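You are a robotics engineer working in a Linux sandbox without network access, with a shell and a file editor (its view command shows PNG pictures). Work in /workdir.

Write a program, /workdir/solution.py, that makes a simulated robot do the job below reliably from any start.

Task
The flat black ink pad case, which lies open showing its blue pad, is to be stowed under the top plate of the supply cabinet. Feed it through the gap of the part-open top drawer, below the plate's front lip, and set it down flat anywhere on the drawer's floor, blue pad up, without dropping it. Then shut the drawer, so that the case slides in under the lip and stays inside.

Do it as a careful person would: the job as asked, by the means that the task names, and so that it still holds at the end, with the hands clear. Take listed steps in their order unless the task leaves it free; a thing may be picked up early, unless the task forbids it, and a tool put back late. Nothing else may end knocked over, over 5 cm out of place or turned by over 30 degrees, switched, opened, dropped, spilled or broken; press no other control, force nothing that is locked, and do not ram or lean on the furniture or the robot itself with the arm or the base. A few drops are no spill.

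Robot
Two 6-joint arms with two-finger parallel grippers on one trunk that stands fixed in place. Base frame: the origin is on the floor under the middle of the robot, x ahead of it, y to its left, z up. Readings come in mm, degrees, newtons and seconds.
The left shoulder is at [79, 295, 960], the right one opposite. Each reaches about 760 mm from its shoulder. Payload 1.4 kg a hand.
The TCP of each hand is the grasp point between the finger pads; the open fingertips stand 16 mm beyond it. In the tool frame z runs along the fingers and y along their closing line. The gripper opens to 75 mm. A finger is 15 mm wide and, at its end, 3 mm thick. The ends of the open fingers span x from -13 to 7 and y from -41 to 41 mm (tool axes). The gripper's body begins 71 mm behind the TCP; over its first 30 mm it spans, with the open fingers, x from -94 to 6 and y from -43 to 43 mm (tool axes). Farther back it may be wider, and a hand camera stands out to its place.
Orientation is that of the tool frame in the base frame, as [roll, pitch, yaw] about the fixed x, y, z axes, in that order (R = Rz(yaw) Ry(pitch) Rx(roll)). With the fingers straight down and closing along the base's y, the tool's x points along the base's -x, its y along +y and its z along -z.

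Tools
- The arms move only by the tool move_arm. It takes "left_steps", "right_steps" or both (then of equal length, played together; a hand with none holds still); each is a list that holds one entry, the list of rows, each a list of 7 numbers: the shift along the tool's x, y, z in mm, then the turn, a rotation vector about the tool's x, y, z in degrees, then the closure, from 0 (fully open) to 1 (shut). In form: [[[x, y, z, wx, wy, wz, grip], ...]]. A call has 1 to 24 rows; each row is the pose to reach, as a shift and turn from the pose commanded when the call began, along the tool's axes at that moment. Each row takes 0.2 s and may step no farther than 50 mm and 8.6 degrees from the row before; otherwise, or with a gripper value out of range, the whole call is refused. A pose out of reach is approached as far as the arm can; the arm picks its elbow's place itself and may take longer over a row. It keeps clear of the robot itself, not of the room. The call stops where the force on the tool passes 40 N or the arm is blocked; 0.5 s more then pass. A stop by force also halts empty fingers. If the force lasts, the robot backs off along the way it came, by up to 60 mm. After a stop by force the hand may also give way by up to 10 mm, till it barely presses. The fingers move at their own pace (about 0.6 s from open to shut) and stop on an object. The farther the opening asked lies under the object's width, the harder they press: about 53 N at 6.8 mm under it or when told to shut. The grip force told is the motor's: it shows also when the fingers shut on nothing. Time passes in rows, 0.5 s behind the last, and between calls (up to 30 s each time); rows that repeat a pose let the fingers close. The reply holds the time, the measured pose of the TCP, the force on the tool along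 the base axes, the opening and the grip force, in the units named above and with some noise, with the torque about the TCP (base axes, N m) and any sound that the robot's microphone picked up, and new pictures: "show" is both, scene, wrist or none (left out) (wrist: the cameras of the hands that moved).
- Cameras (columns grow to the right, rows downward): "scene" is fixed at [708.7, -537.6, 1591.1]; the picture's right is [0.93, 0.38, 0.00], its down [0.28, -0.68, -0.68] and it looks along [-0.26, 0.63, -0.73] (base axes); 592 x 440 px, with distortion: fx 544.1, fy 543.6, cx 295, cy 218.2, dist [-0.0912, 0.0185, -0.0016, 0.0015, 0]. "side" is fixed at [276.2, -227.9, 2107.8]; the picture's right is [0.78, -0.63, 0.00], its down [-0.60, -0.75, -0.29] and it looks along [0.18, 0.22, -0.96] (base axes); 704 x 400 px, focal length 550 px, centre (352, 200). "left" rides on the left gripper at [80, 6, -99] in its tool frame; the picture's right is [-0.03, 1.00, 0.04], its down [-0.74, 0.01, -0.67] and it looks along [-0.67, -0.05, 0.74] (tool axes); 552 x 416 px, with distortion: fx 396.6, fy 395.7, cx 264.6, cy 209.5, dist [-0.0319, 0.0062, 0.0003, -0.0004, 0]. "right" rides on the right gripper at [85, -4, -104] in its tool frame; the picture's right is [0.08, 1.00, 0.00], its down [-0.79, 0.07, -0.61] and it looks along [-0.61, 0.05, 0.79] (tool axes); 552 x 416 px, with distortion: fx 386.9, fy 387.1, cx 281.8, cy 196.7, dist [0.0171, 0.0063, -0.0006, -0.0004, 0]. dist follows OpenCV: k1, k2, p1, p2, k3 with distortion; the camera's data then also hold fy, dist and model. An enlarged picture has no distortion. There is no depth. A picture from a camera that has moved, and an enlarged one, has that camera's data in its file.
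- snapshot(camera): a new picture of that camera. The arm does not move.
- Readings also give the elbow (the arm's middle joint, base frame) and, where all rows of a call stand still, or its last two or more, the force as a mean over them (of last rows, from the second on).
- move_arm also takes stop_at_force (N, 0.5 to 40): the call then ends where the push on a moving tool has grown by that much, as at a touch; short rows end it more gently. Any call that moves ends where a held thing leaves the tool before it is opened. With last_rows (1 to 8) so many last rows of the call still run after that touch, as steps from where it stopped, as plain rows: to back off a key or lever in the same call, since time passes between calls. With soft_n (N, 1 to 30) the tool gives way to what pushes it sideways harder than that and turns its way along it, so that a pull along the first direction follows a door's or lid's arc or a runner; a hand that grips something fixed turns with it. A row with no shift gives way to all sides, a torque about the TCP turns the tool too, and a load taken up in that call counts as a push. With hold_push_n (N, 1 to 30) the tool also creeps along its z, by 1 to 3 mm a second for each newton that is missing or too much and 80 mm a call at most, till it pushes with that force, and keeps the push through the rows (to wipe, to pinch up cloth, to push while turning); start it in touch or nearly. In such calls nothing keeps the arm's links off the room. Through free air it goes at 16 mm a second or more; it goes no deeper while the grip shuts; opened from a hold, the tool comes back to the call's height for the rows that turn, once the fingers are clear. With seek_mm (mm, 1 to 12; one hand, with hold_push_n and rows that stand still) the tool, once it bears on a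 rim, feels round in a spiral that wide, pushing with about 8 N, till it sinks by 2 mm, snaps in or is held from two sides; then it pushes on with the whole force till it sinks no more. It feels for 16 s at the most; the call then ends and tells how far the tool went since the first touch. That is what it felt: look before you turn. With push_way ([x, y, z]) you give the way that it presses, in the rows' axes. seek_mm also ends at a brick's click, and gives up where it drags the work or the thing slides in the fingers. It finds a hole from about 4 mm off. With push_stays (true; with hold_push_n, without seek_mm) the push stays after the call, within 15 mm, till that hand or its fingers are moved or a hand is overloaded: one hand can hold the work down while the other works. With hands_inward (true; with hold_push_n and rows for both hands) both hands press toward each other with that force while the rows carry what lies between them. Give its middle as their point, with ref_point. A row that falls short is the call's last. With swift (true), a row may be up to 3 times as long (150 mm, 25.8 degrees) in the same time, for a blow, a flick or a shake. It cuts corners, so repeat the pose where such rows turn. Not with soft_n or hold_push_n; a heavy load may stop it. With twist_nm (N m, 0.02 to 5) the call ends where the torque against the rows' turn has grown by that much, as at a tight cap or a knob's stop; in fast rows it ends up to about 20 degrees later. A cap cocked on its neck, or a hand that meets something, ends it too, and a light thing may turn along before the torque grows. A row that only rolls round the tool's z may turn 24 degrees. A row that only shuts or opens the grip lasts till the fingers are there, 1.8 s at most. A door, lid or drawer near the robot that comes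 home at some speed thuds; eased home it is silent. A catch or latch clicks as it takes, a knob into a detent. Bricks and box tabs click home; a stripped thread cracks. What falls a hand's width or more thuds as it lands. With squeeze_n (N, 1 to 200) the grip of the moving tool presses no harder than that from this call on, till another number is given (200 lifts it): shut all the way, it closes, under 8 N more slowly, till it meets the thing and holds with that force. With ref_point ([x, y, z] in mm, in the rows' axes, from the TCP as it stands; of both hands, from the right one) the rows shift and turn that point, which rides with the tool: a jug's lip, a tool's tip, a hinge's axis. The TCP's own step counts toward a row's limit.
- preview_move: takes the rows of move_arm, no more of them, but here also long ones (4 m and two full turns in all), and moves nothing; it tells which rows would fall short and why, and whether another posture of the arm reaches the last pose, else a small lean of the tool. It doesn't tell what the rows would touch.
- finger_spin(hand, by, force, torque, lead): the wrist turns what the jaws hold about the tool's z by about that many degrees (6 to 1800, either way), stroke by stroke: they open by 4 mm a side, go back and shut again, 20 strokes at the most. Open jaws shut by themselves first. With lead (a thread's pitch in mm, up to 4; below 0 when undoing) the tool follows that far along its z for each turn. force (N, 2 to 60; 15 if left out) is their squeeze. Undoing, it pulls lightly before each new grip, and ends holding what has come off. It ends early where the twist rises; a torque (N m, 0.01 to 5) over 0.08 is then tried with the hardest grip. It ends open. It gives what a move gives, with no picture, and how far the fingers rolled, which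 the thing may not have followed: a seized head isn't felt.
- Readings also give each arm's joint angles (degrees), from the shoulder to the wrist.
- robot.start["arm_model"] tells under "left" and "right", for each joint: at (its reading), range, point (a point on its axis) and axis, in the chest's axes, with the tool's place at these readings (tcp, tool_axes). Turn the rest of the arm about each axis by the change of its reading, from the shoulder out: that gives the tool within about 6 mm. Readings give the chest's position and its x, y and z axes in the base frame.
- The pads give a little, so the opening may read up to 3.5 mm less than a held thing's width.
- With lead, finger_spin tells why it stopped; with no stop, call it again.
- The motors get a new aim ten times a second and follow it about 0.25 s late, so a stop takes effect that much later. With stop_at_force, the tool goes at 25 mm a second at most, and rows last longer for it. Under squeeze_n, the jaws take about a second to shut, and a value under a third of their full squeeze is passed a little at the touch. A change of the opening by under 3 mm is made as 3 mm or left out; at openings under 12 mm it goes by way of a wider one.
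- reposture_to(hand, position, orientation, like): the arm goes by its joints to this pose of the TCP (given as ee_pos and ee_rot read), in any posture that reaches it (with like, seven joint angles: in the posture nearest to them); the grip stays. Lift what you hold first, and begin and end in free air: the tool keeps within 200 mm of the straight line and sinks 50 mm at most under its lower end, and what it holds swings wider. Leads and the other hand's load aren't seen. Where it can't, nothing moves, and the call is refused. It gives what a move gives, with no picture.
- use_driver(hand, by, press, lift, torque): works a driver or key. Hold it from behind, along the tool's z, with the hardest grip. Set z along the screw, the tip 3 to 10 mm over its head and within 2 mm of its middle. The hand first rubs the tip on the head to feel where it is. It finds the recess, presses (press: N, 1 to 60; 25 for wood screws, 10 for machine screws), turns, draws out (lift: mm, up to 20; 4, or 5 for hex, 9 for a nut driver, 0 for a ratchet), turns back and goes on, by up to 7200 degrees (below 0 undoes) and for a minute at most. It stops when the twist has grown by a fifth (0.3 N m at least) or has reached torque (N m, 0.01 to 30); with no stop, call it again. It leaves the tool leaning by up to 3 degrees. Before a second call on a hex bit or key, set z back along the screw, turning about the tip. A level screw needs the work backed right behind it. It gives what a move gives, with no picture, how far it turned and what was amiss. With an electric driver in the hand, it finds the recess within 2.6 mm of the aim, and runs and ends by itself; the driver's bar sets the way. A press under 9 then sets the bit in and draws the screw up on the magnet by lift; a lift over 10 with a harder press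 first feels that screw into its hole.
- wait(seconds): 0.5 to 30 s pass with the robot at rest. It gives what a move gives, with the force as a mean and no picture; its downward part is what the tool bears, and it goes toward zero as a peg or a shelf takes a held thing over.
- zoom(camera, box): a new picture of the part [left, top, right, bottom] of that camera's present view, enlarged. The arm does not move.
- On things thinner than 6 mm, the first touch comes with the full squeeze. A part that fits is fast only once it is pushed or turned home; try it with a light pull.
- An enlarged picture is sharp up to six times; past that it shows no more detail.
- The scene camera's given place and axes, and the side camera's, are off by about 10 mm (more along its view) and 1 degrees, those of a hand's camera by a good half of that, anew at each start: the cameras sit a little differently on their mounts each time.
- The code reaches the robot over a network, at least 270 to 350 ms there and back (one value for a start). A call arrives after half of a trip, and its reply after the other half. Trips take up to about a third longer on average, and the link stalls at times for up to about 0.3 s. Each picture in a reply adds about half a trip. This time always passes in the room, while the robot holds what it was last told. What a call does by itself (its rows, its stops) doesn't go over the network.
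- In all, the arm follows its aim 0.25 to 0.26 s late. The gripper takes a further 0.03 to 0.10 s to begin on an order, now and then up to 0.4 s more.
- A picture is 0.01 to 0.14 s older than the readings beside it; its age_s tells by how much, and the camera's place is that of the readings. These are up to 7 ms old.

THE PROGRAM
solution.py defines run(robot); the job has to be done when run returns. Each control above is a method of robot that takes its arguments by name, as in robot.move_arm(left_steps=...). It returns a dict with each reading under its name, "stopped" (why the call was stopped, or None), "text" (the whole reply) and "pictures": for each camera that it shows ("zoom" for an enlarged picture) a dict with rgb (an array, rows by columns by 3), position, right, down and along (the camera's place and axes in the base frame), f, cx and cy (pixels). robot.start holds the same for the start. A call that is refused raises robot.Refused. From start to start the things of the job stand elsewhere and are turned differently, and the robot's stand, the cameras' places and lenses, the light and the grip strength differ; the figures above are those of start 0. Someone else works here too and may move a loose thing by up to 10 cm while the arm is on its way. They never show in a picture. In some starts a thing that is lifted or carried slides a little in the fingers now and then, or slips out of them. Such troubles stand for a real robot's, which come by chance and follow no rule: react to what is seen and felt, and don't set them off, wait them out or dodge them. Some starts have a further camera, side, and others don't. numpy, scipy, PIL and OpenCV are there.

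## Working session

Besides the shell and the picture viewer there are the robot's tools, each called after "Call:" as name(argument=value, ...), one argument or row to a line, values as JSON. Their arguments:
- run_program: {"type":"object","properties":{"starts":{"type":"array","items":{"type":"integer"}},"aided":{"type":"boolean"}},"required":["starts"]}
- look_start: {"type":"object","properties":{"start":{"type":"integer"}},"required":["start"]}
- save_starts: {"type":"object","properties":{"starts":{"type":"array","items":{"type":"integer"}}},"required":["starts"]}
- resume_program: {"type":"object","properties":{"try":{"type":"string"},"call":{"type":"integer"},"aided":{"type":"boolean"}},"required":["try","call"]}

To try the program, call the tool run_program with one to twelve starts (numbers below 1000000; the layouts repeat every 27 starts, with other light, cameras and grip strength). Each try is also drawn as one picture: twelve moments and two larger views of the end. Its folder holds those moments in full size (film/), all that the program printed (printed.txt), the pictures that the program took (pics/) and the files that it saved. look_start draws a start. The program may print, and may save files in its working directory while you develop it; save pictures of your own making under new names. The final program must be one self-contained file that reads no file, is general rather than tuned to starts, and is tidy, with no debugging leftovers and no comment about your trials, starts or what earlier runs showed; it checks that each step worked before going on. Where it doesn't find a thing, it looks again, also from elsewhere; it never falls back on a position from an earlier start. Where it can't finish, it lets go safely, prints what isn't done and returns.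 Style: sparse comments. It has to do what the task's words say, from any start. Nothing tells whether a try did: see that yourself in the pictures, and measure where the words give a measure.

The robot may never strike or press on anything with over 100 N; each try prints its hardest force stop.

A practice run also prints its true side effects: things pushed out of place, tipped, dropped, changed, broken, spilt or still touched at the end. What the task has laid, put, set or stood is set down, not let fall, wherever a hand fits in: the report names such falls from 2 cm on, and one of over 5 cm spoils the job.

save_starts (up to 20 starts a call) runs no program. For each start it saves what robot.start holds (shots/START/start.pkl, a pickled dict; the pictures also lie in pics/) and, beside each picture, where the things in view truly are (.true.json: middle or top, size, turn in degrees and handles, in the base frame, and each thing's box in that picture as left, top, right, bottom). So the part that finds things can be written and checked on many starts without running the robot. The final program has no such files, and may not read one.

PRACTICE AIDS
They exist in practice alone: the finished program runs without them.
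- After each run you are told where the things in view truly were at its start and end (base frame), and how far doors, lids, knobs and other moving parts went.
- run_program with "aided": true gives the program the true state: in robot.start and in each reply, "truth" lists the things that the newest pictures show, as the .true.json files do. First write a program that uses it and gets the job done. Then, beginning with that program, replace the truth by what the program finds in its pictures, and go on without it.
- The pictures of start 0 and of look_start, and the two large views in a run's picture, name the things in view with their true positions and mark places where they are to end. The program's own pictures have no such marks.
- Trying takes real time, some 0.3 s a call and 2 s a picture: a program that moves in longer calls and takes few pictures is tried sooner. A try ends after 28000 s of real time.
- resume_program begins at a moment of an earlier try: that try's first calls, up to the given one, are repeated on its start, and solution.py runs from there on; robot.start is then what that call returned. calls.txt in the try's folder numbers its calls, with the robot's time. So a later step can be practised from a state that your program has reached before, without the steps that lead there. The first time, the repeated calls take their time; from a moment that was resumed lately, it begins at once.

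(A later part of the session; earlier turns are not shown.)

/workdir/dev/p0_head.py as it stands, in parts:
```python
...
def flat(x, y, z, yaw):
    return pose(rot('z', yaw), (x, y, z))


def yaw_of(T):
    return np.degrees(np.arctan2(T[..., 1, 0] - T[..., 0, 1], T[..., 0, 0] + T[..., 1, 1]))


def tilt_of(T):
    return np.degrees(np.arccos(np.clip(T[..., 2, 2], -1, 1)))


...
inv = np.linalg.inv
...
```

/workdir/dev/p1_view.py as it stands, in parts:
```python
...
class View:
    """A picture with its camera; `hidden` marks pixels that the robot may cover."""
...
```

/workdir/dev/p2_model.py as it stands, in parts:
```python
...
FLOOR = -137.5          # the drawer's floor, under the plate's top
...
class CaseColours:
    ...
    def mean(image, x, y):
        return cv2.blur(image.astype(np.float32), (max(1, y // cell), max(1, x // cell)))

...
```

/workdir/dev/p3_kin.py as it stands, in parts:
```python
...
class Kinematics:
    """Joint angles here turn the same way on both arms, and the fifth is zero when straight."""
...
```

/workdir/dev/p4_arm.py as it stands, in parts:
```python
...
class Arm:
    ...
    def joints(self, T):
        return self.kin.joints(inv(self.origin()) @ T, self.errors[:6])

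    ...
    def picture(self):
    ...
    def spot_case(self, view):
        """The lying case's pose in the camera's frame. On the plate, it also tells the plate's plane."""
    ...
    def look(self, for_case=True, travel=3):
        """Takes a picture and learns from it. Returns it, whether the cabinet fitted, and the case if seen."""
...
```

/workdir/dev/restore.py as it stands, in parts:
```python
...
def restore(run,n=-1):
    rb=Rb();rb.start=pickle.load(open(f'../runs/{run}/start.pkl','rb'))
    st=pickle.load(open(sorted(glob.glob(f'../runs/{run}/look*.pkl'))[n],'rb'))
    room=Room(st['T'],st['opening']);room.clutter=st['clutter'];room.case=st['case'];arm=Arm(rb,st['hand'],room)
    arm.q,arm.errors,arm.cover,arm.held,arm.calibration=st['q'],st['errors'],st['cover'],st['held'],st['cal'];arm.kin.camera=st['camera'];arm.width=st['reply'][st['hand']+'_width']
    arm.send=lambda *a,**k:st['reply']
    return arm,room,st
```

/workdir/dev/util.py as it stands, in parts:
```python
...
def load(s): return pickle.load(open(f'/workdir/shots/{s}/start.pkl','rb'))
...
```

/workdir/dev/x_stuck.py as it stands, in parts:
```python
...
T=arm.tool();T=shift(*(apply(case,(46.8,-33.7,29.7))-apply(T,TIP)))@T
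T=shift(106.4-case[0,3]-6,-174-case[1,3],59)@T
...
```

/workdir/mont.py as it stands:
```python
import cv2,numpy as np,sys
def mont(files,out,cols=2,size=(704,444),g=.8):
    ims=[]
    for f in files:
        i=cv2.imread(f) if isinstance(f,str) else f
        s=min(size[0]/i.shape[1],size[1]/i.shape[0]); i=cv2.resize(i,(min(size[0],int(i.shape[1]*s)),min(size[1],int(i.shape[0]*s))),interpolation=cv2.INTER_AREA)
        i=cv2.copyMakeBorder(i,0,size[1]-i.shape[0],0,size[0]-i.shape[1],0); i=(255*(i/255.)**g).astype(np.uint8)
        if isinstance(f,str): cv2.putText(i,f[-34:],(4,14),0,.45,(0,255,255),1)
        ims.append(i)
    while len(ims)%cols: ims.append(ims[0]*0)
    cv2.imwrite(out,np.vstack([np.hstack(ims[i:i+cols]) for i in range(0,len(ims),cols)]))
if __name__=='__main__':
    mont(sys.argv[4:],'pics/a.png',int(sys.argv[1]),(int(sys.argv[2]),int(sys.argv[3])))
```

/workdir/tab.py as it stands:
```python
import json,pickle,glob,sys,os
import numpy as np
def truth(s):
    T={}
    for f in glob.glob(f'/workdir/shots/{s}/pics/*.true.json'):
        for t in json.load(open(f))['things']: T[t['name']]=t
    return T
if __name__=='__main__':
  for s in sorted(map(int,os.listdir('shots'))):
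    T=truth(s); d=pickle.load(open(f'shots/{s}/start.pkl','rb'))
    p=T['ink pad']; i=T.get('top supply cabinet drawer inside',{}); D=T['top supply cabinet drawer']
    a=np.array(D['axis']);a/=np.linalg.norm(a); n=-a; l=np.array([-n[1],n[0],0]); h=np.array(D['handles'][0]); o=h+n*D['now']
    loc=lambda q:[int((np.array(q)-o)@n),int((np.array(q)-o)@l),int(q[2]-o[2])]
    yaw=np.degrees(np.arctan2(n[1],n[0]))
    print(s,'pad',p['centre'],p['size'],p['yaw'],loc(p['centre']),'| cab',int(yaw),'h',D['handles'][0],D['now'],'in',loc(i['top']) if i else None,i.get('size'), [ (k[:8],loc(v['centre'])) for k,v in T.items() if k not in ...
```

```bash
cd /workdir; cat dev/p5_plan.py; cat dev/p1_view.py; cat dev/restore.py; cat dev/dbg.py; cat dev/build.sh
```

```text
# ---------------------------------------------------------------- planning

def combos(*values):
    return [v.ravel() for v in np.meshgrid(*values, indexing='ij')]


def pointing(heading, lean, roll=0):
    """The tool leaning from straight down toward the heading, with the camera under it unless rolled."""
    return spin(2, heading) @ spin(1, 180 - np.asarray(lean)) @ spin(2, roll)


def pinches():
    """Tool poses in the case frame that pinch a wall of the lid, one finger inside it, and their costs."""
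    walls = [(x, y, 90, price) for x in (-54, 54) for y, price in ((24, 0), (48, 0.8))]
    walls += [(x, 70.5, 0, price) for x, price in ((0, 0.8), (-28, 1.3), (28, 1.3))]
    options = [(shift(x, y, 2) @ pointing(heading + flip, lean) @ shift(*-TIP), price + ((lean - 18) / 30) ** 2)
               for x, y, heading, price in walls for flip in (0, 180) for lean in (3, 12, 21, 29, 36, 41, 50, 60)]
    return [np.array(column) for column in zip(*options)]


PINCHES, PINCH_COSTS = pinches()


def best_spot(arm, held):
    """The tool pose that sets the case on the drawer's floor, with the hand in the gap, and its cost."""
    pinch = apply(inv(held), TIP)
    across = held[1, :2] * np.sign(held[1, :2] @ -pinch[:2])
    x, y, yaw = combos(np.linspace(75 - arm.room.opening, -46, 9), range(-195, 196, 13), range(-21, 22, 7))
    cases = shift(x, y, FLOOR) @ spin(2, yaw - np.degrees(np.arctan2(across[1], across[0]))) @ shift(*-pinch[:2])
    solids = np.array([b for b in arm.room.solids() if b[1, 2] != FLOOR])
    tools = cases @ inv(held)
    cost = arm.strain(tools, 14, held, solids, 14) + (yaw / 25) ** 2 + (y / 400) ** 2
    cost += ramp(-clearance(apply(cases, CASE_BALLS[:, :3]), CASE_BALLS[:, 3], arm.room.clutter[FLOOR]), -80, 0)
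    cost += sum(3 * ramp(-np.abs(cases[:, 1, 3] - shunned), -80, 0) for shunned in arm.room.shunned)
    k = cost.argmin()
    return tools[k], cost[k] + arm.strain(tools[k:k + 1], 14, solids=DRAWER[4:5] - (300, 0, 0), skip=8)[0]


def way_in(arm, held, spot):
    """Tool poses from above the gap down to the spot, tipping the case under the lip as needed, and their cost."""
    tip = apply(spot, TIP)
    heights, xs, tilts = np.linspace(36 - tip[2], 20, 16), np.arange(-114, 19, 6), np.arange(0, 36, 5)
    z, x, tilt = combos(heights, xs, tilts)
    slants = np.arange(0, 101, 20) * -np.sin(np.radians(arm.bearing(tip)))
    slant = slants[np.minimum(arm.joints(shift(0, slants, heights[0]) @ spot)[1], 14).argmax()]
    moves = shift(x, slant * ramp(z, heights[-1], heights[0]), z) @ spin(1, tilt)
    poses = (shift(*tip) @ moves @ shift(*-tip) @ spot).reshape(len(heights), -1, 4, 4)
    cost = arm.strain(poses, 2, held, margin=14) + (tilt.reshape(len(heights), -1) / 55) ** 2
    x, tilt = combos(xs, tilts)
    jump = ((x - x[:, None]) / 40) ** 2 + ((tilt - tilt[:, None]) / 25) ** 2
    jump[(np.abs(x - x[:, None]) > 18) | (np.abs(tilt - tilt[:, None]) > 5)] = np.inf
    total, choices = np.where((x == 0) & (tilt == 0), cost[-1], np.inf), []
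    for level in cost[-2::-1]:
        choices.append((jump + total).argmin(1))
        total = level + (jump + total).min(1)
    states = [total.argmin()]
    for choice in choices[::-1]:
        states.append(choice[states[-1]])
    levels = np.arange(len(heights))
    return poses[levels, states], cost[levels, states].max() if total.min() < np.inf else np.inf


def pinch_costs(arm, cases):
    """The cost of each pinch, from 30 mm above it down, for each of these poses of the case."""
    tools = cases[:, None] @ PINCHES
    tips = apply(tools, TIP)
    overhang = np.maximum(-tips[..., 0], np.abs(tips[..., 1]) - 307) * (tips[..., 2] > FLOOR / 2)
    cost = arm.strain(tools, PINCH, skip=8) + 30 * ramp(overhang, 0, 15)
    return cost + np.exp(np.minimum((2 - arm.joints(shift(z=30) @ tools)[1]) / 2, 9))


def drag_poses(arm, case, width):
    """The best tool poses that press fingertips on the case, if it can be inside the lid, each with its cost.

    Of parted fingers the lower one presses: that lifts the gripper off the plate, so that it can reach out flatter.
    """
    spots = np.vstack([grid((-47, -32, 0, 32, 47), (12, 28, 45, 63), 7.5 if width else 4),
                       grid((-47, -30, 0, 30, 47), (-63, -40, -12), 15)])
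    k, turn, lean, roll = combos(range(len(spots)), range(-21, 22, 7), (15, 30, 40, 48, *range(52, 80, 3)),
                                 (-90, -75, 75, 90) if width else (-105, -90, -75, -60, 0, 60, 75, 90, 105))
    points = apply(case, spots)[k]
    R = pointing(arm.bearing(case[:3, 3]) + turn, lean, roll)
    tips, knuckles = np.split(apply(R, arm.kin.hand_balls(0)[:8, :3]), 2, axis=1)
    hook = knuckles[..., 2].min(1) - tips[..., 2].min(1)
    poses = (pose(p=points - np.c_[tips[..., :2].mean(1), tips[..., 2].min(1)]) @ R
             @ shift(y=np.sign(R[:, 2, 1]) * width / 2))
    cost = arm.strain(poses, width, skip=8) + arm.strain(shift(z=30) @ poses, width, skip=8) + 5 * (width > 0)
    cost += 8 * (spots[k, 1] < 0) + 1.5 * (np.abs(spots[k, :2]) > (40, 55)).sum(1) + (np.abs(spots[k, 1]) < 20)
    cost += (lean / 50) ** 2 + 4 * ramp(-hook, -9.5, 2) + (roll / 150) ** 2
    cost += sum(15 * ramp(-norm((poses - T) * (40, 40, 40, 1), axis=(1, 2)), -25, 0) for T in arm.room.pressed)
    off_plate = (points[:, 0] < 12) | (np.abs(points[:, 1]) > 295)
    cost[off_plate | (hook < -1) | ((poses @ arm.kin.camera)[:, 2, 3] < 10)] = np.inf
    best = cost.reshape(len(spots), -1).argmin(1) + np.searchsorted(k, range(len(spots)))
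    return [(poses[i], cost[i]) for i in best[np.argsort(cost[best])[:6]] if cost[i] < np.inf]


def flatness(tool):
    """How far the fingers lie so flat that they draw by friction alone."""
    return float(ramp(180 - tilt_of(tool), 58, 72))


def drag_costs(arm, start, width, cases):
    """The cost of drawing the case, with the tool as at `start`, from the first of these poses to each."""
    ways = cases[:, :3, 3] - cases[0, :3, 3]
    length, ends, weight = norm(ways, axis=1), pose(p=ways) @ start, apply(cases, (0, -20, 0))
    on_plate = ((apply(ends, TIP)[:, 0] > 15 + np.minimum(0.25 * np.abs(ways[:, 1]), 45))
                & (weight[:, 0] > 58) & (np.abs(weight[:, 1]) < 220))
    unturned = np.abs(wrap(yaw_of(cases) - yaw_of(cases[0]))) < 1
    fits = on_plate & unturned & (length > 25) & (length < 520 - 380 * flatness(start))
    remote = norm(cases[:, :2, 3] - apply(arm.origin(), arm.kin.base)[:2], axis=1)
    cost = np.where(fits, length / 300 + 5 * ramp(remote, 500, 800), np.inf)
    cost[fits] += sum(arm.strain(shift(z=z) @ ends[fits], width, skip=8) for z in (0, 50)) / 4
    cost[fits] += crowding(arm.room, ways[fits])
    return cost


def elbow_room(room, cases):
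    return clearance(apply(cases, CASE_BALLS[:, :3]), CASE_BALLS[:, 3], [*SURROUNDINGS, *room.clutter[0]])


def crowding(room, ways):
    """The cost of coming near other things as the case slides, and perhaps swings round, along each way."""
    steps = ways[:, None] * np.linspace(0.05, 1, 20)[:, None]
    cases, now = pose(p=steps) @ room.case, elbow_room(room, room.case)
    gaps = elbow_room(room, cases)
    lack = np.maximum(np.minimum(now + 0.5 * norm(steps, axis=2), 25) - gaps, 0).max(1)
    swing = clearance(cases[..., :3, 3], norm(CASE_OUTLINE[0]), room.clutter[0])
    return np.where(gaps.min(1) >= min(now, 3), 1.5 * lack + 3 * ramp(-swing, -15, 10), np.inf)


@dataclass
class Move:
    """Carry or drag the case to a handier pose on the plate or, with no goal, carry it into the drawer."""
    arm: Arm
    hold: np.ndarray        # the tool's pose in the case's frame
    goal: np.ndarray = None
    drag: bool = False
    width: float = PINCH


def next_move(arms, room, drags, carries):
    """The first move of the easiest way into the drawer, or None. Moves already made count against more of them."""
    depths = (62, 90, 120, np.clip(room.case[0, 3] + 5, 76, 150))
    x, y, yaw = combos(depths, np.arange(-220, 241, 46), np.arange(0, 360, 20) + yaw_of(room.case))
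    cases = shift(x, y) @ spin(2, yaw)
    cases = np.concatenate([[room.case], cases[(elbow_room(room, cases) > 25) & (level_of(room.case) == 0)]])
    detour = (2.5 + 2 * carries + norm(cases[:, :2, 3] - room.case[:2, 3], axis=1) / 400 + (cases[:, 0, 3] < 80) * 0.2
              + np.abs(wrap(yaw_of(cases) - yaw_of(room.case))) / 200)
    grasps = list(itertools.product(arms, PINCHES))
    takes = np.hstack([pinch_costs(arm, cases) + 0.25 * PINCH_COSTS + 0.6 * (not arm.ready) for arm in arms])

    # For each pose: the cost of getting the case there, and the first move on that way.
    reached, first = np.r_[0, np.full(len(cases) - 1, np.inf)], {}
    for arm, width in itertools.product(arms, (0, PINCH)) if level_of(room.case) == 0 else ():
        for start, cost in drag_poses(arm, room.case, width):
            cost = cost + 2 + 3 * drags + drag_costs(arm, start, width, cases)
            for c in np.flatnonzero(cost < reached):
                reached[c], first[c] = cost[c], Move(arm, inv(room.case) @ start, cases[c], True, width)
    nearer = first[min(first, key=reached.__getitem__)] if first and takes[0].min() > 30 else None
    for _ in range(2):
        holding = takes + reached[:, None]
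        cost = holding.min(0) + takes + detour[:, None]
        k = cost.argmin(1)
        first |= {c: first.get(holding[:, k[c]].argmin()) or Move(*grasps[k[c]], cases[c])
                  for c in np.flatnonzero(cost.min(1) < reached)}
        reached = np.minimum(reached, cost.min(1))

    holding = takes + reached[:, None] + 0.75 * np.tile(PINCH_COSTS, len(arms))
    best, move = 80, nearer
    for k in np.argsort(holding.min(0)):
        (arm, pinch), cost = grasps[k], holding[:, k].min()
        if cost >= best:
            break
        spot, tightness = best_spot(arm, inv(pinch))
        if cost + tightness < best:
            tightness += way_in(arm, inv(pinch), spot)[1]
        if cost + tightness < best:
            best, move = cost + tightness, first.get(holding[:, k].argmin()) or Move(arm, pinch)
    log('plan', round(best, 1), *(() if move is None else (move.arm.hand, 'drag' * move.drag, move.width, apply(move.hold, TIP), round(180 - tilt_of(move.hold)), None if move.goal is None else (move.goal[:2, 3], round(yaw_of(move.goal))))))
    return move


def rest_pose(arm, outward=15):
    """A pose with the arm folded up near its shoulder, high enough to clear the cabinet."""
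    turn, reach = combos(np.arange(-45, 46, 15), (230, 270))
    poses = (arm.origin() @ shift(*arm.kin.base) @ spin(2, turn * np.sign(arm.kin.base[1]))
             @ shift(reach, 0, 95) @ pointing(0, 35))
    return poses[np.argmin(arm.strain(poses, OPEN, margin=50) + np.abs(turn - outward) / 30 - reach / 400)]


def park(arm, outward=15):
    arm.travel(rest_pose(arm, outward), arm.asked, 40, 45)


def view_from(arm, target, distance, heading=None):
    """Takes the open hand to where its camera sees the target beside the fingers; tells whether it got there."""
    bearing = arm.bearing(np.array(target))
    turn, lean, scale = combos(np.arange(-75, 76, 15), np.arange(0, 75, 8), (0.85, 1, 1.2, 1.45, 1.8))
    aim = arm.kin.camera[:3, 3] + (distance * scale)[:, None] * unit(np.array([-0.52, 0, 1]))
    poses = shift(*target) @ pointing(bearing + turn, lean) @ pose(p=-aim)
    cost = arm.strain(poses, OPEN, margin=35 if arm.ready else 60)
    cost += (wrap(turn + (0 if heading is None else bearing - heading)) / 35) ** 2
    cost += ((lean - 12) / 20) ** 2 + (2 * (scale - 1)) ** 2
    try:
        arm.travel(poses[cost.argmin()], OPEN, 22 if arm.ready else 45, 40)
    except Trouble:
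        log('no view')
        return False
    return True


def push_pose(arm):
    """The tool pose with the shut fingertips on the shut drawer's face, and the cost of pushing it there."""
    y, z, heading, lean, roll = combos((-240, -190, -140, -70, 0, 70, 140, 190, 240), (-62, -100, -135),
                                       np.arange(-60, 61, 15), np.arange(35, 91, 11), np.arange(-90, 91, 30))
    tips = apply(pointing(heading, lean, roll), arm.kin.hand_balls(0)[:4, :3])
    lead = tips[np.arange(len(tips)), tips[..., 0].argmax(1)]
    poses = shift(FRONT, y, z) @ pose(p=-lead) @ pointing(heading, lean, roll)
    cost = (y / 300) ** 2 + 2 * (1 - poses[:, 0, 2]) + (roll / 150) ** 2
    cost[arm.joints(shift(25) @ poses)[1] < 0] = np.inf
    for opening in np.linspace(0, arm.room.opening + 30, 4):
        cost += arm.strain(shift(-opening) @ poses, 0, solids=arm.room.solids(opening), margin=15, skip=8) / 2
    return poses[cost.argmin()], cost.min()
# ---------------------------------------------------------------- pictures

class View:
    """A picture with its camera; `hidden` marks pixels that the robot may cover."""

    def __init__(self, picture):
        axes = np.array([picture[k] for k in ('right', 'down', 'along')], float).T
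        self.T = pose(Rotation.from_matrix(axes).as_matrix(), picture['position'])
        self.f = np.array([picture['f'], picture.get('fy', picture['f'])], float)
        self.c = np.array([picture['cx'], picture['cy']]) - 0.5
        self.dist = np.zeros(5) if picture.get('dist') is None else np.array(picture['dist'], float)
        self.rgb = np.asarray(picture['rgb'])
        self.size = np.array(self.rgb.shape[1::-1])
        self.log = np.log(cv2.GaussianBlur(self.rgb.astype(np.float32), (0, 0), 0.8) + 12)
        self.shade = np.exp(self.log * 0.7) @ np.float32([0.2, 0.3, 0.5]) / 22
        log = self.log[::4, ::4].reshape(-1, 3)
        self.tone = self.log - np.median(log[log.min(1) >= np.percentile(log.min(1), 75)], 0)
        red, green, blue = np.moveaxis(self.tone, 2, 0)
        self.tint = (np.exp(blue) - np.exp(red)) * 1.5
        self.warm = ramp(red - blue, 0.2, 0.4) * ramp(red, -1.1, -0.8) * ramp(green - blue, 0.08, 0.18)
        self.pale = ramp(green, -1.0, -0.6) * (1 - ramp(np.abs(red - blue), 0.15, 0.3))
        self.hidden = np.zeros(self.rgb.shape[:2], np.uint8)
        self.spacing = 1        # the least pixels between edge samples

    def pixels(self, local):
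        """Pixels of points that are given in the camera's frame."""
        z = np.maximum(local[..., 2], 1.0)
        x, y = np.clip(local[..., 0] / z, -30, 30), np.clip(local[..., 1] / z, -30, 30)
        k1, k2, p1, p2, k3 = self.dist
        r = x * x + y * y
        near = r < 1.5
        g = 1 + near * r * (k1 + r * (k2 + r * k3))
        return self.c + self.f * np.stack([x * g + near * (2 * p1 * x * y + p2 * (r + 2 * x * x)),
                                           y * g + near * (2 * p2 * x * y + p1 * (r + 2 * y * y))], -1)

    def project(self, points):
        return self.pixels(apply(inv(self.T), points))

    def rays(self, uv):
        K = np.array([[self.f[0], 0, self.c[0]], [0, self.f[1], self.c[1]], [0, 0, 1]])
        xy = cv2.undistortPoints(np.array(uv, float).reshape(-1, 1, 2), K, self.dist)[:, 0]
        return np.c_[xy, np.ones(len(xy))]

    def sees(self, uv, margin=3):
        inside = ((uv > margin) & (uv < self.size - 1 - margin)).all(-1)
        ij = np.clip(uv, 0, self.size - 1).astype(int)
        return inside & (self.hidden[ij[..., 1], ij[..., 0]] == 0)

    def hide(self, parts, rim):
        """Marks convex parts (corner points in the base frame), grown by `rim` mm."""
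        for corners in parts:
            local = apply(inv(self.T), corners)
            local = local[local[:, 2] > 15]
            if len(local) > 2:
                hull = cv2.convexHull(self.pixels(local).astype(np.int32))
                cv2.fillConvexPoly(self.hidden, hull, 1)
                width = int(np.clip(2 * rim * self.f[0] / local[:, 2].mean(), 1, 200))
                cv2.polylines(self.hidden, [hull], True, 1, width)

    def hide_balls(self, centres, radii):
        local = apply(inv(self.T), centres)
        for (u, v), depth, radius in zip(self.pixels(local), local[:, 2], radii):
            if depth > radius:
                cv2.circle(self.hidden, (int(u), int(v)), int(radius * self.f[0] / depth), 1, -1)


def sample(image, uv):
    uv = np.asarray(uv, np.float32)
    grid = uv.reshape(len(uv), -1, 2)
    out = cv2.remap(image, grid, None, cv2.INTER_LINEAR, borderMode=cv2.BORDER_REPLICATE)
    return out.reshape(uv.shape[:-1] + image.shape[2:])


def blocked(eye, points, boxes):
    """Which points lie behind one of the boxes, as seen from the eye."""
    way = (eye - points)[:, None]
    way = np.where(np.abs(way) < 1e-6, 1e-6, way)
    a = (boxes[:, 0] + 0.2 - points[:, None]) / way
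    b = (boxes[:, 1] - 0.2 - points[:, None]) / way
    enter, leave = np.minimum(a, b).max(-1), np.maximum(a, b).min(-1)
    return ((enter < leave) & (leave > 0) & (enter < 1)).any(1)


def box_edges(boxes, eye, step, skip=0.0):
    """Points on the edges that the eye sees, their directions, their boxes and whether they are outline."""
    rows = []
    for k, b in enumerate(boxes):
        facing = np.array([eye < b[0], eye > b[1]])
        for a, i, j in itertools.product(range(3), (0, 1), (0, 1)):
            u, v = (a + 1) % 3, (a + 2) % 3
            length = b[1, a] - b[0, a] - 2 * skip
            if length >= step and (facing[i, u] or facing[j, v]):
                n = int(length / step)
                row = np.zeros((n, 8))
                row[:, a] = b[0, a] + skip + (np.arange(n) + 0.5) * length / n
                row[:, u], row[:, v], row[:, 3 + a] = b[i, u], b[j, v], 1
                row[:, 6:] = k, facing[i, u] != facing[j, v]
                rows.append(row)
    rows = np.vstack(rows)
    rows = rows[~blocked(eye, rows[:, :3], boxes)]
    return rows[:, :3], rows[:, 3:6], rows[:, 6].astype(int), rows[:, 7] > 0


def edge_normals(view, T, points, ways):
    uv = view.pixels(apply(T, points))
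    along = unit(view.pixels(apply(T, points + ways)) - uv)
    return uv, along[:, ::-1] * (1, -1)


def slopes(image, uv, normal, reach):
    """The picture's slope across each edge point, from -reach to reach pixels."""
    across = np.arange(-reach - 1, reach + 2)[None, :, None, None] * normal[:, None, None]
    along = np.arange(-3, 4, 1.5)[None, None, :, None] * (normal[:, ::-1] * (1, -1))[:, None, None]
    profile = sample(image, uv[:, None, None] + across + along).mean(2)
    return (profile[:, 2:] - profile[:, :-2]) / 2


def nearest_peak(strength, least):
    """Offset of the best peak in each row, preferring near ones, and its weight."""
    reach = strength.shape[1] // 2
    left, mid, right = strength[:, :-2], strength[:, 1:-1], strength[:, 2:]
    offsets = np.arange(-reach + 1, reach)
    peak = (mid >= left) & (mid > right) & (mid > least)
    merit = peak * np.sqrt(np.clip(mid, 0, 8 * least)) * np.exp(-(offsets / reach) ** 2)
    rows, k = np.arange(len(mid)), merit.argmax(1)
    a, b, c = left[rows, k], mid[rows, k], right[rows, k]
    fine = np.clip(0.5 * (c - a) / np.maximum(2 * b - a - c, 1e-6), -0.5, 0.5)
    return offsets[k] + fine, peak[rows, k] * np.clip(b / (3 * least), 0, 1)


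from util import *
log=print
exec(parts(0,1,2,3,4,5))
Arm.log=lambda *a:None
class Rb: pass
def restore(run,n=-1):
    rb=Rb();rb.start=pickle.load(open(f'../runs/{run}/start.pkl','rb'))
    st=pickle.load(open(sorted(glob.glob(f'../runs/{run}/look*.pkl'))[n],'rb'))
    room=Room(st['T'],st['opening']);room.clutter=st['clutter'];room.case=st['case'];arm=Arm(rb,st['hand'],room)
    arm.q,arm.errors,arm.cover,arm.held,arm.calibration=st['q'],st['errors'],st['cover'],st['held'],st['cal'];arm.kin.camera=st['camera'];arm.width=st['reply'][st['hand']+'_width']
    arm.send=lambda *a,**k:st['reply']
    return arm,room,st


import pickle, traceback
np.set_printoptions(suppress=True, precision=1, linewidth=200)
LOG = open('log.txt', 'w')
def log(*a):
    print(*[round(float(v), 2) if isinstance(v, (float, np.floating)) else v for v in a], file=LOG, flush=True)
Arm.log = lambda self, *a: log('  ', *a)
_look, _run, _n = Arm.look, run, [0]
def _dbg_look(self, *a, **k):
    state = dict(q=self.q, errors=self.errors, cover=self.cover, held=self.held, camera=self.kin.camera, cal=self.calibration, T=self.room.T, opening=self.room.opening, case=self.room.case, hand=self.hand, a=a, k=k, clutter=self.room.clutter)
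    state = pickle.loads(pickle.dumps(state))
    log('look', _n[0], 'call', _calls[0] + 1)
    v, ok, K = out = _look(self, *a, **k)
    state['reply'] = _last[0]
    pickle.dump(state, open(f'look{_n[0]:02d}.pkl', 'wb'))
    im = v.rgb[..., ::-1].copy(); o = self.room.opening
    for sh, T, col in ((carcass_edges(o), inv(v.T), (0, 255, 0)), (drawer_edges(o), inv(v.T) @ shift(-o), (0, 255, 255))) + (((case_edges, inv(v.T) @ K, (0, 0, 255)),) if K is not None else ()):
        L = apply(T, sh(inv(T)[:3, 3])[0])
        for q in v.pixels(L[L[:, 2] > 20]): cv2.circle(im, tuple((q + .5).astype(int).tolist()), 1, col, -1)
    cv2.imwrite(f'look{_n[0]:02d}.jpg', im); _n[0] += 1
    return out
Arm.look = _dbg_look
_last, _calls = [None], [0]
SLIP, NOSIDE = (), False
_arms = {}
_rise = Arm.rise
def _dbg_rise(self, *a):
    _arms['held'] = self; return _rise(self, *a)
Arm.rise = _dbg_rise
class _Spy:
    def __init__(s, r):
        s.r = r; s.start = dict(r.start); s.Refused = r.Refused
        if NOSIDE: s.start['pictures'] = {k: v for k, v in r.start['pictures'].items() if k != 'side'}
    def __getattr__(s, n):
        def f(**k):
            o = getattr(s.r, n)(**k)
            a = _arms.get('held')
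            if SLIP and a is not None and a.held is not None and n == 'move_arm' and 'done' not in _arms:
                z = (a.tool() @ a.held)[2, 3]; mode = SLIP[int(s.start['pictures']['scene']['rgb'].sum()) % len(SLIP)]
                if (z > mode > 0) or (z < mode < 0):
                    log('INJECT', mode, (a.tool() @ a.held)[:3, 3]); _arms['done'] = 1
                    s.r.move_arm(**{a.hand + '_steps': [[[0] * 6 + [0.7]] * 2]})
                    o = s.r.move_arm(**{a.hand + '_steps': [[[0] * 6 + [1]] * 3]}, show='wrist')
            pass; _last[0] = o; _calls[0] += 1
            extra = [l for l in o['text'].splitlines() if not l.startswith(('time', 'left_', 'right_', 'chest', 'Pictures', 'picture'))]
            if n == 'move_arm' and (o['stopped'] or any(w in o['text'] for w in ('ound', 'reach', 'short', 'thud'))): log('!!', _calls[0], o['stopped'], ' | '.join(extra)[:250])
            return o
        return f
def run(robot):
    pickle.dump(robot.start, open('start.pkl', 'wb'))
    try: _run(_Spy(robot))
    except Exception: log(traceback.format_exc()); raise
    log('end time', _last[0].get('time'), 'calls', _calls[0])
cd /workdir/dev; cat p[0-6]_*.py dbg.py > ../solution.py
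```

```bash
cd /workdir; cat dev/p3_kin.py; cat dev/final.py; cat dev/ed.py; cat dev/t_case.py; cat sl.sh; sh dev/build.sh; ls runs | wc -l
```

```text
# ---------------------------------------------------------------- the arm's kinematics

UPPER, FORE, BEND, WRIST, SHOULDER = 264.0, 252.25, 13.77, 74.0, 20.0
TCP = np.array([44.0, 0.0, 166.3])        # from where the last two axes meet
TIP = np.array([2.8, 0.0, 16.0])          # the fingertips' corner on the camera's side


def spin(axis, angle):
    c, s = np.cos(np.radians(angle)), np.sin(np.radians(angle))
    R = np.zeros(np.shape(angle) + (3, 3))
    i, j = (axis + 1) % 3, (axis + 2) % 3
    R[..., axis, axis], R[..., i, i], R[..., j, j], R[..., j, i], R[..., i, j] = 1, c, c, s, -s
    return pose(R)


def reading(reply, hand):
    return pose(rot('xyz', reply[hand + '_ee_rot']), reply[hand + '_ee_pos'])


def string(a, b, n, radius):
    return np.c_[np.linspace(a, b, n), np.full(n, radius)]


class Kinematics:
    """Joint angles here turn the same way on both arms, and the fifth is zero when straight."""

    def __init__(self, start, hand):
        model = start['arm_model'][hand]
        self.base = np.array(start['chest position']) + (*model['point'][0][:2], model['point'][1][2])
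        low, high = np.array(model['range'], float)[[0, 1, 3, 4, 5, 6]].T
        if model['axis'][0][2] < 0:
            low[0], high[0] = -high[0], -low[0]
        self.low, self.high = low - (0, 0, 0, 0, 90, 0), high - (0, 0, 0, 0, 90, 0)
        self.camera = inv(reading(start, hand)) @ View(start['pictures'][hand]).T

    def frames(self, q):
        """The frames of the six joints and of the tool."""
        q = np.moveaxis(np.asarray(q, float), -1, 0)
        steps = (pose(p=self.base) @ spin(2, q[0]), shift(SHOULDER) @ spin(1, q[1]),
                 shift(z=UPPER) @ spin(1, q[2] - BEND), shift(z=FORE) @ spin(1, q[3] + BEND),
                 shift(z=WRIST) @ spin(0, q[4]), spin(2, q[5]), pose(p=TCP))
        return list(itertools.accumulate(steps, np.matmul))

    def tool(self, q):
        return self.frames(q)[-1]

    def joints(self, T, offsets=np.zeros(6)):
        """Joint readings for tool poses, and the least room they leave to a limit (negative: out of reach)."""
        R = T[..., :3, :3]
        w = T[..., :3, 3] - R @ TCP - self.base
        q0 = np.degrees(np.arctan2(w[..., 1], w[..., 0]))
        R = spin(2, -q0)[..., :3, :3] @ R
        pitch = np.degrees(np.arctan2(R[..., 0, 2], R[..., 2, 2])) % 360
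        q4 = np.degrees(np.arcsin(np.clip(-R[..., 1, 2], -1, 1)))
        q5 = np.degrees(np.arctan2(R[..., 1, 0], R[..., 1, 1]))
        out = np.hypot(w[..., 0], w[..., 1]) - SHOULDER - WRIST * np.sin(np.radians(pitch))
        up = w[..., 2] - WRIST * np.cos(np.radians(pitch))
        span = np.hypot(out, up)
        elbow = np.arccos(np.clip((span ** 2 - UPPER ** 2 - FORE ** 2) / (2 * UPPER * FORE), -1, 1))
        q1 = np.degrees(np.arctan2(out, up) - np.arctan2(FORE * np.sin(elbow), UPPER + FORE * np.cos(elbow)))
        q2 = np.degrees(elbow) + BEND
        q = np.stack([q0, q1, q2, pitch - q1 - q2, q4, q5], -1) - offsets
        room = np.minimum(q - self.low, self.high - q).min(-1)
        return q, np.minimum(room, (UPPER + FORE - 3 - span) * 0.6)

    def hand_balls(self, width):
        """Balls (x, y, z, radius) in the tool frame that stand for the hand; the first four are the fingertips."""
        side = [(3, 2, 16), (-9, 2, 16), (3.5, 7.5, -11), (-32, 7.5, -11), (4, 16, -31), (-54, 16, -31),
                (4, 23.5, -49), (-45, 23.5, -49), (-72, 20, -40), (-90, 23.5, -49)]
        fingers = [(x, (y + width / 2) * m, z, 0.5) for x, y, z in side for m in (1, -1)]
        wide = max(43, width / 2 + 24)
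        body = [(x, y * m, z, 0.5) for x in (6, -44, -94) for y, z in ((wide, -64), (43, -82), (43, -101))
                for m in (1, -1)]
        lens = apply(self.camera, (0, 0, -12))
        return np.vstack([fingers, body, string((-44, 0, -112), (-44, 0, -190), 4, 34), [(-80, 0, -110, 16)],
                          string((5, 0, -112), lens, 6, 9)[:-1], [(*lens, 23)]])

    def balls(self, q, width):
        """Centres and radii of the balls for hand and arm."""
        F = self.frames(q)
        groups = ((F[6], self.hand_balls(width)),
                  (F[3], np.array([(-45, 0, 74, 36), (-72, 0, 74, 36), (-20, 0, 35, 38), (0, 0, 0, 42)])),
                  (F[2], string((0, 0, 0), (0, 0, 210), 6, 42)), (F[1], string((0, 0, 110), (0, 0, 215), 3, 44)))
        return (np.concatenate([apply(T, g[:, :3]) for T, g in groups], -2),
                np.concatenate([g[:, 3] for _, g in groups]))


import re,glob,ast,builtins
s='\n\n\n'.join(open(f).read().strip('\n') for f in sorted(glob.glob('/workdir/dev/p[0-6]_*.py')))+'\n'
s=re.sub(r'(?m)^ *(self\.)?log\(.*\n','',s)
open('/workdir/solution.py','w').write(s)
t=ast.parse(s)
for i,l in enumerate(s.splitlines(),1):
    if len(l)>120 or l!=l.rstrip():print('long',i,len(l))
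loads={n.id for n in ast.walk(t) if isinstance(n,ast.Name) and isinstance(n.ctx,ast.Load)}
attrs={n.attr for n in ast.walk(t) if isinstance(n,ast.Attribute) and isinstance(n.ctx,ast.Load)}
top=set()
for n in t.body:
    if isinstance(n,(ast.FunctionDef,ast.ClassDef)):top.add(n.name)
    elif isinstance(n,(ast.Import,ast.ImportFrom)):top|={a.asname or a.name for a in n.names}
    else:top|={m.id for m in ast.walk(n) if isinstance(m,ast.Name) and isinstance(m.ctx,ast.Store) and (m.id.isupper() or m.id in('inv','norm'))}
print('unused top',top-loads-{'run'})
for c in t.body:
    fs=[c] if isinstance(c,ast.FunctionDef) else [f for f in c.body if isinstance(f,ast.FunctionDef)] if isinstance(c,ast.ClassDef) else []
    for f in fs:
        if f is not c and f.name not in attrs and f.name!='__init__':print('unused method',f.name)
        st={n.id for n in ast.walk(f) if isinstance(n,ast.Name) and isinstance(n.ctx,ast.Store)}|{n.arg for n in ast.walk(f) if isinstance(n,ast.arg)}|{n.name for n in ast.walk(f) if isinstance(n,(ast.ExceptHandler,ast.FunctionDef)) and n.name and n is not f}
        ld={n.id for n in ast.walk(f) if isinstance(n,ast.Name) and isinstance(n.ctx,ast.Load)}
        if st-ld-{'_'}:print('unused in',f.name,st-ld-{'_'})
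        if ld-st-top-set(dir(builtins)):print('undefined in',f.name,ld-st-top-set(dir(builtins)))
print('unread attrs',{n.attr for n in ast.walk(t) if isinstance(n,ast.Attribute) and isinstance(n.ctx,ast.Store)}-attrs)
print(len(s.splitlines()))
def sub(f,a,b,n=1):
    s=open(f).read();assert s.count(a)>=1,(f,a);open(f,'w').write(s.replace(a,b,n))
def cut(f,a,b,new):
    s=open(f).read();i=s.index(a);j=s.index(b,i) if b else len(s);open(f,'w').write(s[:i]+new+s[j:])
import os;os.environ['OMP_NUM_THREADS']=os.environ['OPENBLAS_NUM_THREADS']='1'
from util import *
log=lambda *a:None
exec(parts(0,1,2,3,4,5))
import time,multiprocessing as mp
cv2.setNumThreads(1)
R={r[:2]:r for r in pickle.load(open('cab.pkl','rb'))}
def view_of(s,name):
    d=load(s);v=View(d['pictures'][name])
    for h in('left','right'):
        k=Kinematics(d,h);c,r=k.balls(k.joints(reading(d,h))[0],75);v.hide_balls(c,r+16)
    return v
def one(key):
    s,name=key;r=R[key];Tr=truth(s);M,o=true_cab(Tr);M=M@shift(26,0,101.3);K=laid(inv(M)@true_case(Tr))
    v=view_of(s,name);fr=inv(v.T)@r[8];sp=(5,5,1,.3,.3,4);c,q=find_case(v,fr,sp,sp)
    if c is not None:c=inv(fr)@c
    e=(999,999) if c is None else (norm((c-K)[:3,3]),abs(wrap(yaw_of(c)-yaw_of(K))))
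    return s,name,round(float(q),2),round(e[0]),round(e[1])
if __name__=='__main__':
    O=mp.Pool(2).map(one,sorted(R),4)
    print([o for o in O if o[2]<=0.6 or o[3]>12 or o[4]>10])
#!/bin/sh
# short log
r=$1; shift
for s in "$@"; do echo "== $s"; grep -v -e '^look' -e '^   ' -e '^s[ci][ed][ne]' /workdir/runs/${r}_start$s/log.txt | tr -s ' ' | sed -e 's,np.float64,,g' -e 's,\(\.[0-9][0-9]\)[0-9]*,\1,g' -e 's,array,,g' | cut -c1-200; done
194
```

Call:
run_program(
  starts=[4017],
)

```text
start 4017: the program ran to its end; ended at 173 s after 84 calls; force stops 0; side effects: none; picture: runs/044_start4017/film.png
truly, at the start (base frame, mm): ink pad middle [845.0, -393.0, 914.0], turned 33.0 degrees; top supply cabinet drawer inside top [624.0, -411.0, 768.0], turned -180.0 degrees; top supply cabinet drawer middle [624.0, -345.0, 787.0], slid to 185.0 (shut 0.0, open 475.0); pen middle [647.0, -413.0, 773.0], turned -48.0 degrees; rubber stamp middle [629.0, -557.0, 945.0], turned -90.0 degrees
truly, at the end (base frame, mm): ink pad middle [472.0, -479.0, 776.0], turned 90.0 degrees; top supply cabinet drawer middle [625.0, -530.0, 787.0], slid to -0.0 (shut 0.0, open 475.0); rubber stamp middle [629.0, -557.0, 945.0], turned -90.0 degrees
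truly, parts that move: top supply cabinet drawer slides from 0 (shut) to 475 (open) mm: 185 at the start, 0 to 185 on the way, -0 at the end; second supply cabinet drawer slides from 0 (shut) to 475 (open) mm: 0 at the start, 0 to 0 on the way, 0 at the end; third supply cabinet drawer slides from 0 (shut) to 475 (open) mm: 0 at the start, 0 to 0 on the way, 0 at the end
```

```bash
cd /workdir; cat runs/044_start4017/log.txt | cut -c1-170; cat runs/043_start4017/pics/088_right.json; cat dev/util.py; ls runs | sed 's/_start.*//' | uniq -c | tr '\n' ' '; ls runs/*/look00.pkl | wc -l; nproc
```

```text
scene True 425 186.1
side True 360 185.9
   case 1.39 1.0 [217, 77, -42, -39]
   case 1.45 0.97 [204, 93]
look 0 call 7
   cabinet [175 127] [185 128] [-8.5 16.  -3.1  4.4  0.7  1.4  0.6] 4.1 
look 1 call 9
   case 1.24 1.0 [134, 41, 157]
   cabinet [58 71] [58 75] [ 5.8 -2.7 -0.5  0.1 -0.6 -0.4  0.6] 0.8 
seen [ 82.1 223.2   0.6] 122.29 tilt 0.19
plan 8.5 right drag 0 [-34.5  39.8   5.7] 58 (array([ 87.1, -82. ]), 122)
look 2 call 12
   case 0.97 0.97 [107, 94, 38, 147]
   cabinet [0 3] [2 5] [-0.2 -0.   0.1  0.   0.1 -0.   0.1] 0.0 
look 3 call 17
   case 0.92 0.92 [108, 74, 25, 134]
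   cabinet [0 5] [14  5] [ 0.2 -0.9 -0.2 -0.  -0.1  0.1  0.1] 0.1 
touch [ 7.4 -4.9 -2. ] [ 0.3 -5.   3. ]
dragged [-2.2  4.2  1.5] 59.64 [ 0.6 -0.4  2.6]
dragged [ 1.   8.6 -0.7] 56.96 [0.6 8.2 3.7]
dragged [ 3.3 24.4 -3. ] 62.03 [-0.1  3.6  7.1]
dragged [ 2.   4.6 -4.4] 55.38 [-0.6  3.   5.8]
look 4 call 35
   case 1.47 0.93 [161, 49, 3]
   cabinet [55 48] [55 51] [-0.8 -1.8 -0.6 -0.3 -0.1 -0.  -0.8] 0.2 
seen [ 67.9 -71.9  -0.2] 150.19 tilt 0.78
plan 1.5 right  26.0 [54. 24.  2.] 21 None
look 5 call 38
   case 1.21 0.89 [178, 90, 203]
   cabinet [101  42] [117  43] [-2.1 -0.4 -0.3  0.1  0.   0.1 -0. ] 0.4 
touch [-0.  -0.7  4.4] [0.7 7.1 4.7]
grip 1.8
look 6 call 46
   held [109] [116] [ 0.8  5.1 -2.7  0.8 -0.7  0.5]
   cabinet [118  44] [128  45] [ 0.8 -1.  -0.5 -0.   0.1 -0.1 -0. ] 0.7 
look 7 call 48
   held [109] [116] [ 0.   0.  -0.2 -0.  -0.2  0.1]
   cabinet [ 53 105] [ 59 109] [-1.   0.9 -0.6 -0.   0.1 -0.1  1.9] 1.0 
spot [ -79.7 -182.  -132.5] 0.97 0.34 5.0
look 8 call 50
   held [110] [117] [-0.1 -0.1 -0.1  0.   0.   0.1]
   cabinet [41 63] [46 63] [ 0.   4.1 -4.8  0.9  0.4 -0.3  0.4] 0.7 RESET
look 9 call 54
   held [109] [116] [ 1.2 -0.3 -0.1  0.1  0.2 -0.6]
   cabinet [78 76] [87 79] [ 2.9 -2.5  3.6 -0.9 -0.9  0.   1.5] 0.9 RESET
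look 10 call 57
   held [103] [117] [-0.6 -0.8 -0.4 -0.1 -0.1  0.2]
   cabinet [47 86] [53 89] [ 0.9 -1.9  1.4  0.1 -0.2 -0.3  2. ] 1.1 
look 11 call 62
   held [100] [118] [-0.3  0.1  0.   0.   0.1  0.1]
   cabinet [ 0 16] [ 0 20] [ 0.3  1.2  0.6  0.1  0.1 -0.   0. ] 0.1 
down [ -26.8 -160.5 -134.5] 0.35 [-0.1 -4.1  5.6]
look 12 call 70
   case 0.57 0.9 [-26, -14, -15, 80, 35, 103]
   cabinet [149 228] [181 281] [-0.9 -2.3 -0.1 -0.   0.7 -0.  -3.8] 1.8 RESET
seen [ -25.3 -154.5 -135. ] -179.95 tilt 0.12
push right [2.4 1.4] [   9.6 -189.4 -136.4] [ 0.7  0.4 -0.5] [ 19.7  38.5 120.7   0.5  55.9   9.7]
pushed [-2.6 -2.6 10.1] [-6.7  1.2 -0.9]
look 13 call 83
   cabinet [99 79] [130  79] [-7.2  0.   1.8  0.1  0.2  0.7 -2.6] 0.7 
opening 0.06
end time 172.8 calls 84
{"position": [240.5, -304.0, 1080.3], "right": [-0.0659, 0.9971, -0.0389], "down": [0.6644, 0.073, 0.7439], "along": [0.7444, 0.0232, -0.6673], "f": 363.2, "cx": 287.6, "cy": 208.2, "fy": 362.9, "dist": [0.0224, 0.0048, 0.0011, -0.0003, 0], "model": "radial", "age_s": 0.08}import sys; sys.path.insert(0,'/workdir')
import pickle,numpy as np,cv2,json,glob
from tab import truth
from mont import mont
from scipy.spatial.transform import Rotation as Ro
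np.set_printoptions(suppress=True,precision=1,linewidth=170)
def load(s): return pickle.load(open(f'/workdir/shots/{s}/start.pkl','rb'))
def true_cab(T):
    D=T['top supply cabinet drawer'];a=np.array(D['axis']);n=-a/np.linalg.norm(a)
    M=np.eye(4);M[:3,0]=n;M[:3,1]=[-n[1],n[0],0];M[:3,3]=np.array(D['handles'][0])+n*D['now'];return M,D['now']
def true_case(T):
    p=T['ink pad'];M=np.eye(4);M[:3,:3]=Ro.from_euler('z',p['yaw'],degrees=True).as_matrix();M[:3,3]=np.array(p['centre'])-[0,0,8];return M
def prj(p,X):
    R=np.array([p['right'],p['down'],p['along']]);c=(X-p['position'])@R.T;x=c[...,0]/c[...,2];y=c[...,1]/c[...,2]
    k=p.get('dist',np.zeros(5));r=x*x+y*y;g=1+k[0]*r+k[1]*r*r
    return np.stack([p['f']*(x*g+2*k[2]*x*y+k[3]*(r+2*x*x))+p['cx'],p.get('fy',p['f'])*(y*g+k[2]*(r+2*y*y)+2*k[3]*x*y)+p['cy']],-1)
def parts(*n):
    fs=sorted(glob.glob('/workdir/dev/p[0-9]_*.py'));return ''.join(open(f).read() for f in fs if not n or int(f.split('/p')[-1][0]) in n)
def overlay(v,shapes,poses,sc=1):
    im=cv2.resize(v.rgb[...,::-1],None,fx=sc,fy=sc);h=cv2.resize(v.hidden,None,fx=sc,fy=sc)>0;im[h]=im[h]*.8+np.array([0,0,50])
    for sh,T,col in zip(shapes,poses,((0,255,0),(0,255,255),(0,0,255),(255,0,255))):
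        p=sh(np.linalg.inv(T)[:3,3])[0];L=p@T[:3,:3].T+T[:3,3];uv=v.pixels(L[L[:,2]>20])
        for q in uv: cv2.circle(im,tuple(((q+.5)*sc).astype(int)),1,col,-1)
    return im
      2 003       1 007       1 008       1 009       1 010       2 011       2 012       4 013       4 014       1 015       1 016       1 017       6 018       4 019       3 020       6 021       8 022      12 023      12 024       2 025       2 026      12 027      12 028       1 029      12 030      12 031       4 032       4 033      12 034       1 035       5 036       1 037       9 038      12 039       2 040       1 041       6 042      12 043       1 044 149
2
```

```bash
cd /workdir/dev; cat > t_4017.py <<'E'
import os;os.environ['OMP_NUM_THREADS']=os.environ['OPENBLAS_NUM_THREADS']='1'
from restore import *
def synth(n, known=True):
    arm,room,st=restore('044_start4017',12)
    p=json.load(open(f'../runs/043_start4017/pics/{n:03d}_right.json'));p['rgb']=cv2.imread(f'../runs/043_start4017/pics/{n:03d}_right.png')[...,::-1]
    start=pickle.load(open('../runs/044_start4017/start.pkl','rb'))
    nominal=Kinematics(start,'right').camera
    arm.q=arm.kin.joints(View(p).T@inv(nominal))[0]
    st['reply']['pictures']['right']=p
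    room.case=flat(-22,-166,FLOOR,90) if known else None
    return arm,room,st
if __name__=='__main__':
  for n in (88,90,93,95,98,114):
    for known in (True,False):
        arm,room,st=synth(n,known)
        v,ok,K=arm.look()
        print(n,known,ok,None if K is None else (K[:3,3],yaw_of(K),tilt_of(K)), 'eye',v.T[:3,3])
E
python3 t_4017.py
```

```text
   case -0.17 0.67 [-7, -15, -22, 7, -88, 44]
88 True True None eye [ -12.2 -386.5  179. ]
   case -0.21 0.5 [-7, -15, -22, 7, -88]
88 False True None eye [ -12.2 -386.5  179. ]
   case -0.52 0.6 [-9, 2, -89, 20]
90 True True None eye [ -11.3 -424.   186.5]
   case -0.13 0.37 [-9, 2, -89]
90 False True None eye [ -11.3 -424.   186.5]
   case -0.63 0.51 [-1, -96, -23, -73, 7]
93 True True None eye [ -13.8 -447.4  182.6]
   case -0.03 0.11 [-1, -96, -23, -73]
93 False True None eye [ -13.8 -447.4  182.6]
   case -0.21 0.74 [-11, -8, -13, 19, -88, 47]
95 True True None eye [  -9.3 -378.2  177.5]
   case -0.17 0.71 [-11, -8, -13, 19, -88]
95 False True None eye [  -9.3 -378.2  177.5]
   case -0.19 0.67 [-6, -9, -8, 14, -80, -68, 43]
98 True True None eye [ -10.1 -381.9  179.4]
   case -0.17 0.63 [-6, -9, -8, 14, -80, -68]
98 False True None eye [ -10.1 -381.9  179.4]
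   case 0.19 0.6 [-35, -26, -34, 33, -19, -24, 63]
114 True True None eye [ -31.9 -305.2  185.9]
   case 0.19 0.61 [-35, -26, -34, 33, -19, -24]
114 False True None eye [ -31.9 -305.2  185.9]
```

```bash
cd /workdir/dev; cat > t_looks.py <<'E'
import os;os.environ['OMP_NUM_THREADS']=os.environ['OPENBLAS_NUM_THREADS']='1'
import restore as R
from restore import *
import multiprocessing as mp,time
cv2.setNumThreads(1)
L=[]
R.log=lambda *a:L.append(a)
def one(f):
    run=f.split('/')[2];n=sorted(glob.glob(f'../runs/{run}/look*.pkl')).index(f)
    try: arm,room,st=restore(run,n)
    except Exception as e: return None
    if st['held'] is not None or (st['a'] and not st['a'][0]): return None
    L.clear();t=time.process_time()
    v=arm.picture();T=arm.spot_case(v)
    return f,None if T is None else v.T@T,L[-1][1:3],None if st['case'] is None else st['case'][:3,3],time.process_time()-t
if __name__=='__main__':
    F=[f for f in sorted(glob.glob('../runs/*/look*.pkl')) if int(f.split('/')[2][:3])>=23]
    O=[o for o in mp.Pool(2).map(one,F,8) if o]
    pickle.dump(O,open(sys.argv[1],'wb'));print(len(F),len(O),sum(o[1] is not None for o in O),np.mean([o[4] for o in O]))
E
time python3 t_looks.py looks_old.pkl
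```

```text
1781 906 844 0.608753822034216
real	4m48.771s
user	9m21.467s
sys	0m3.875s
```

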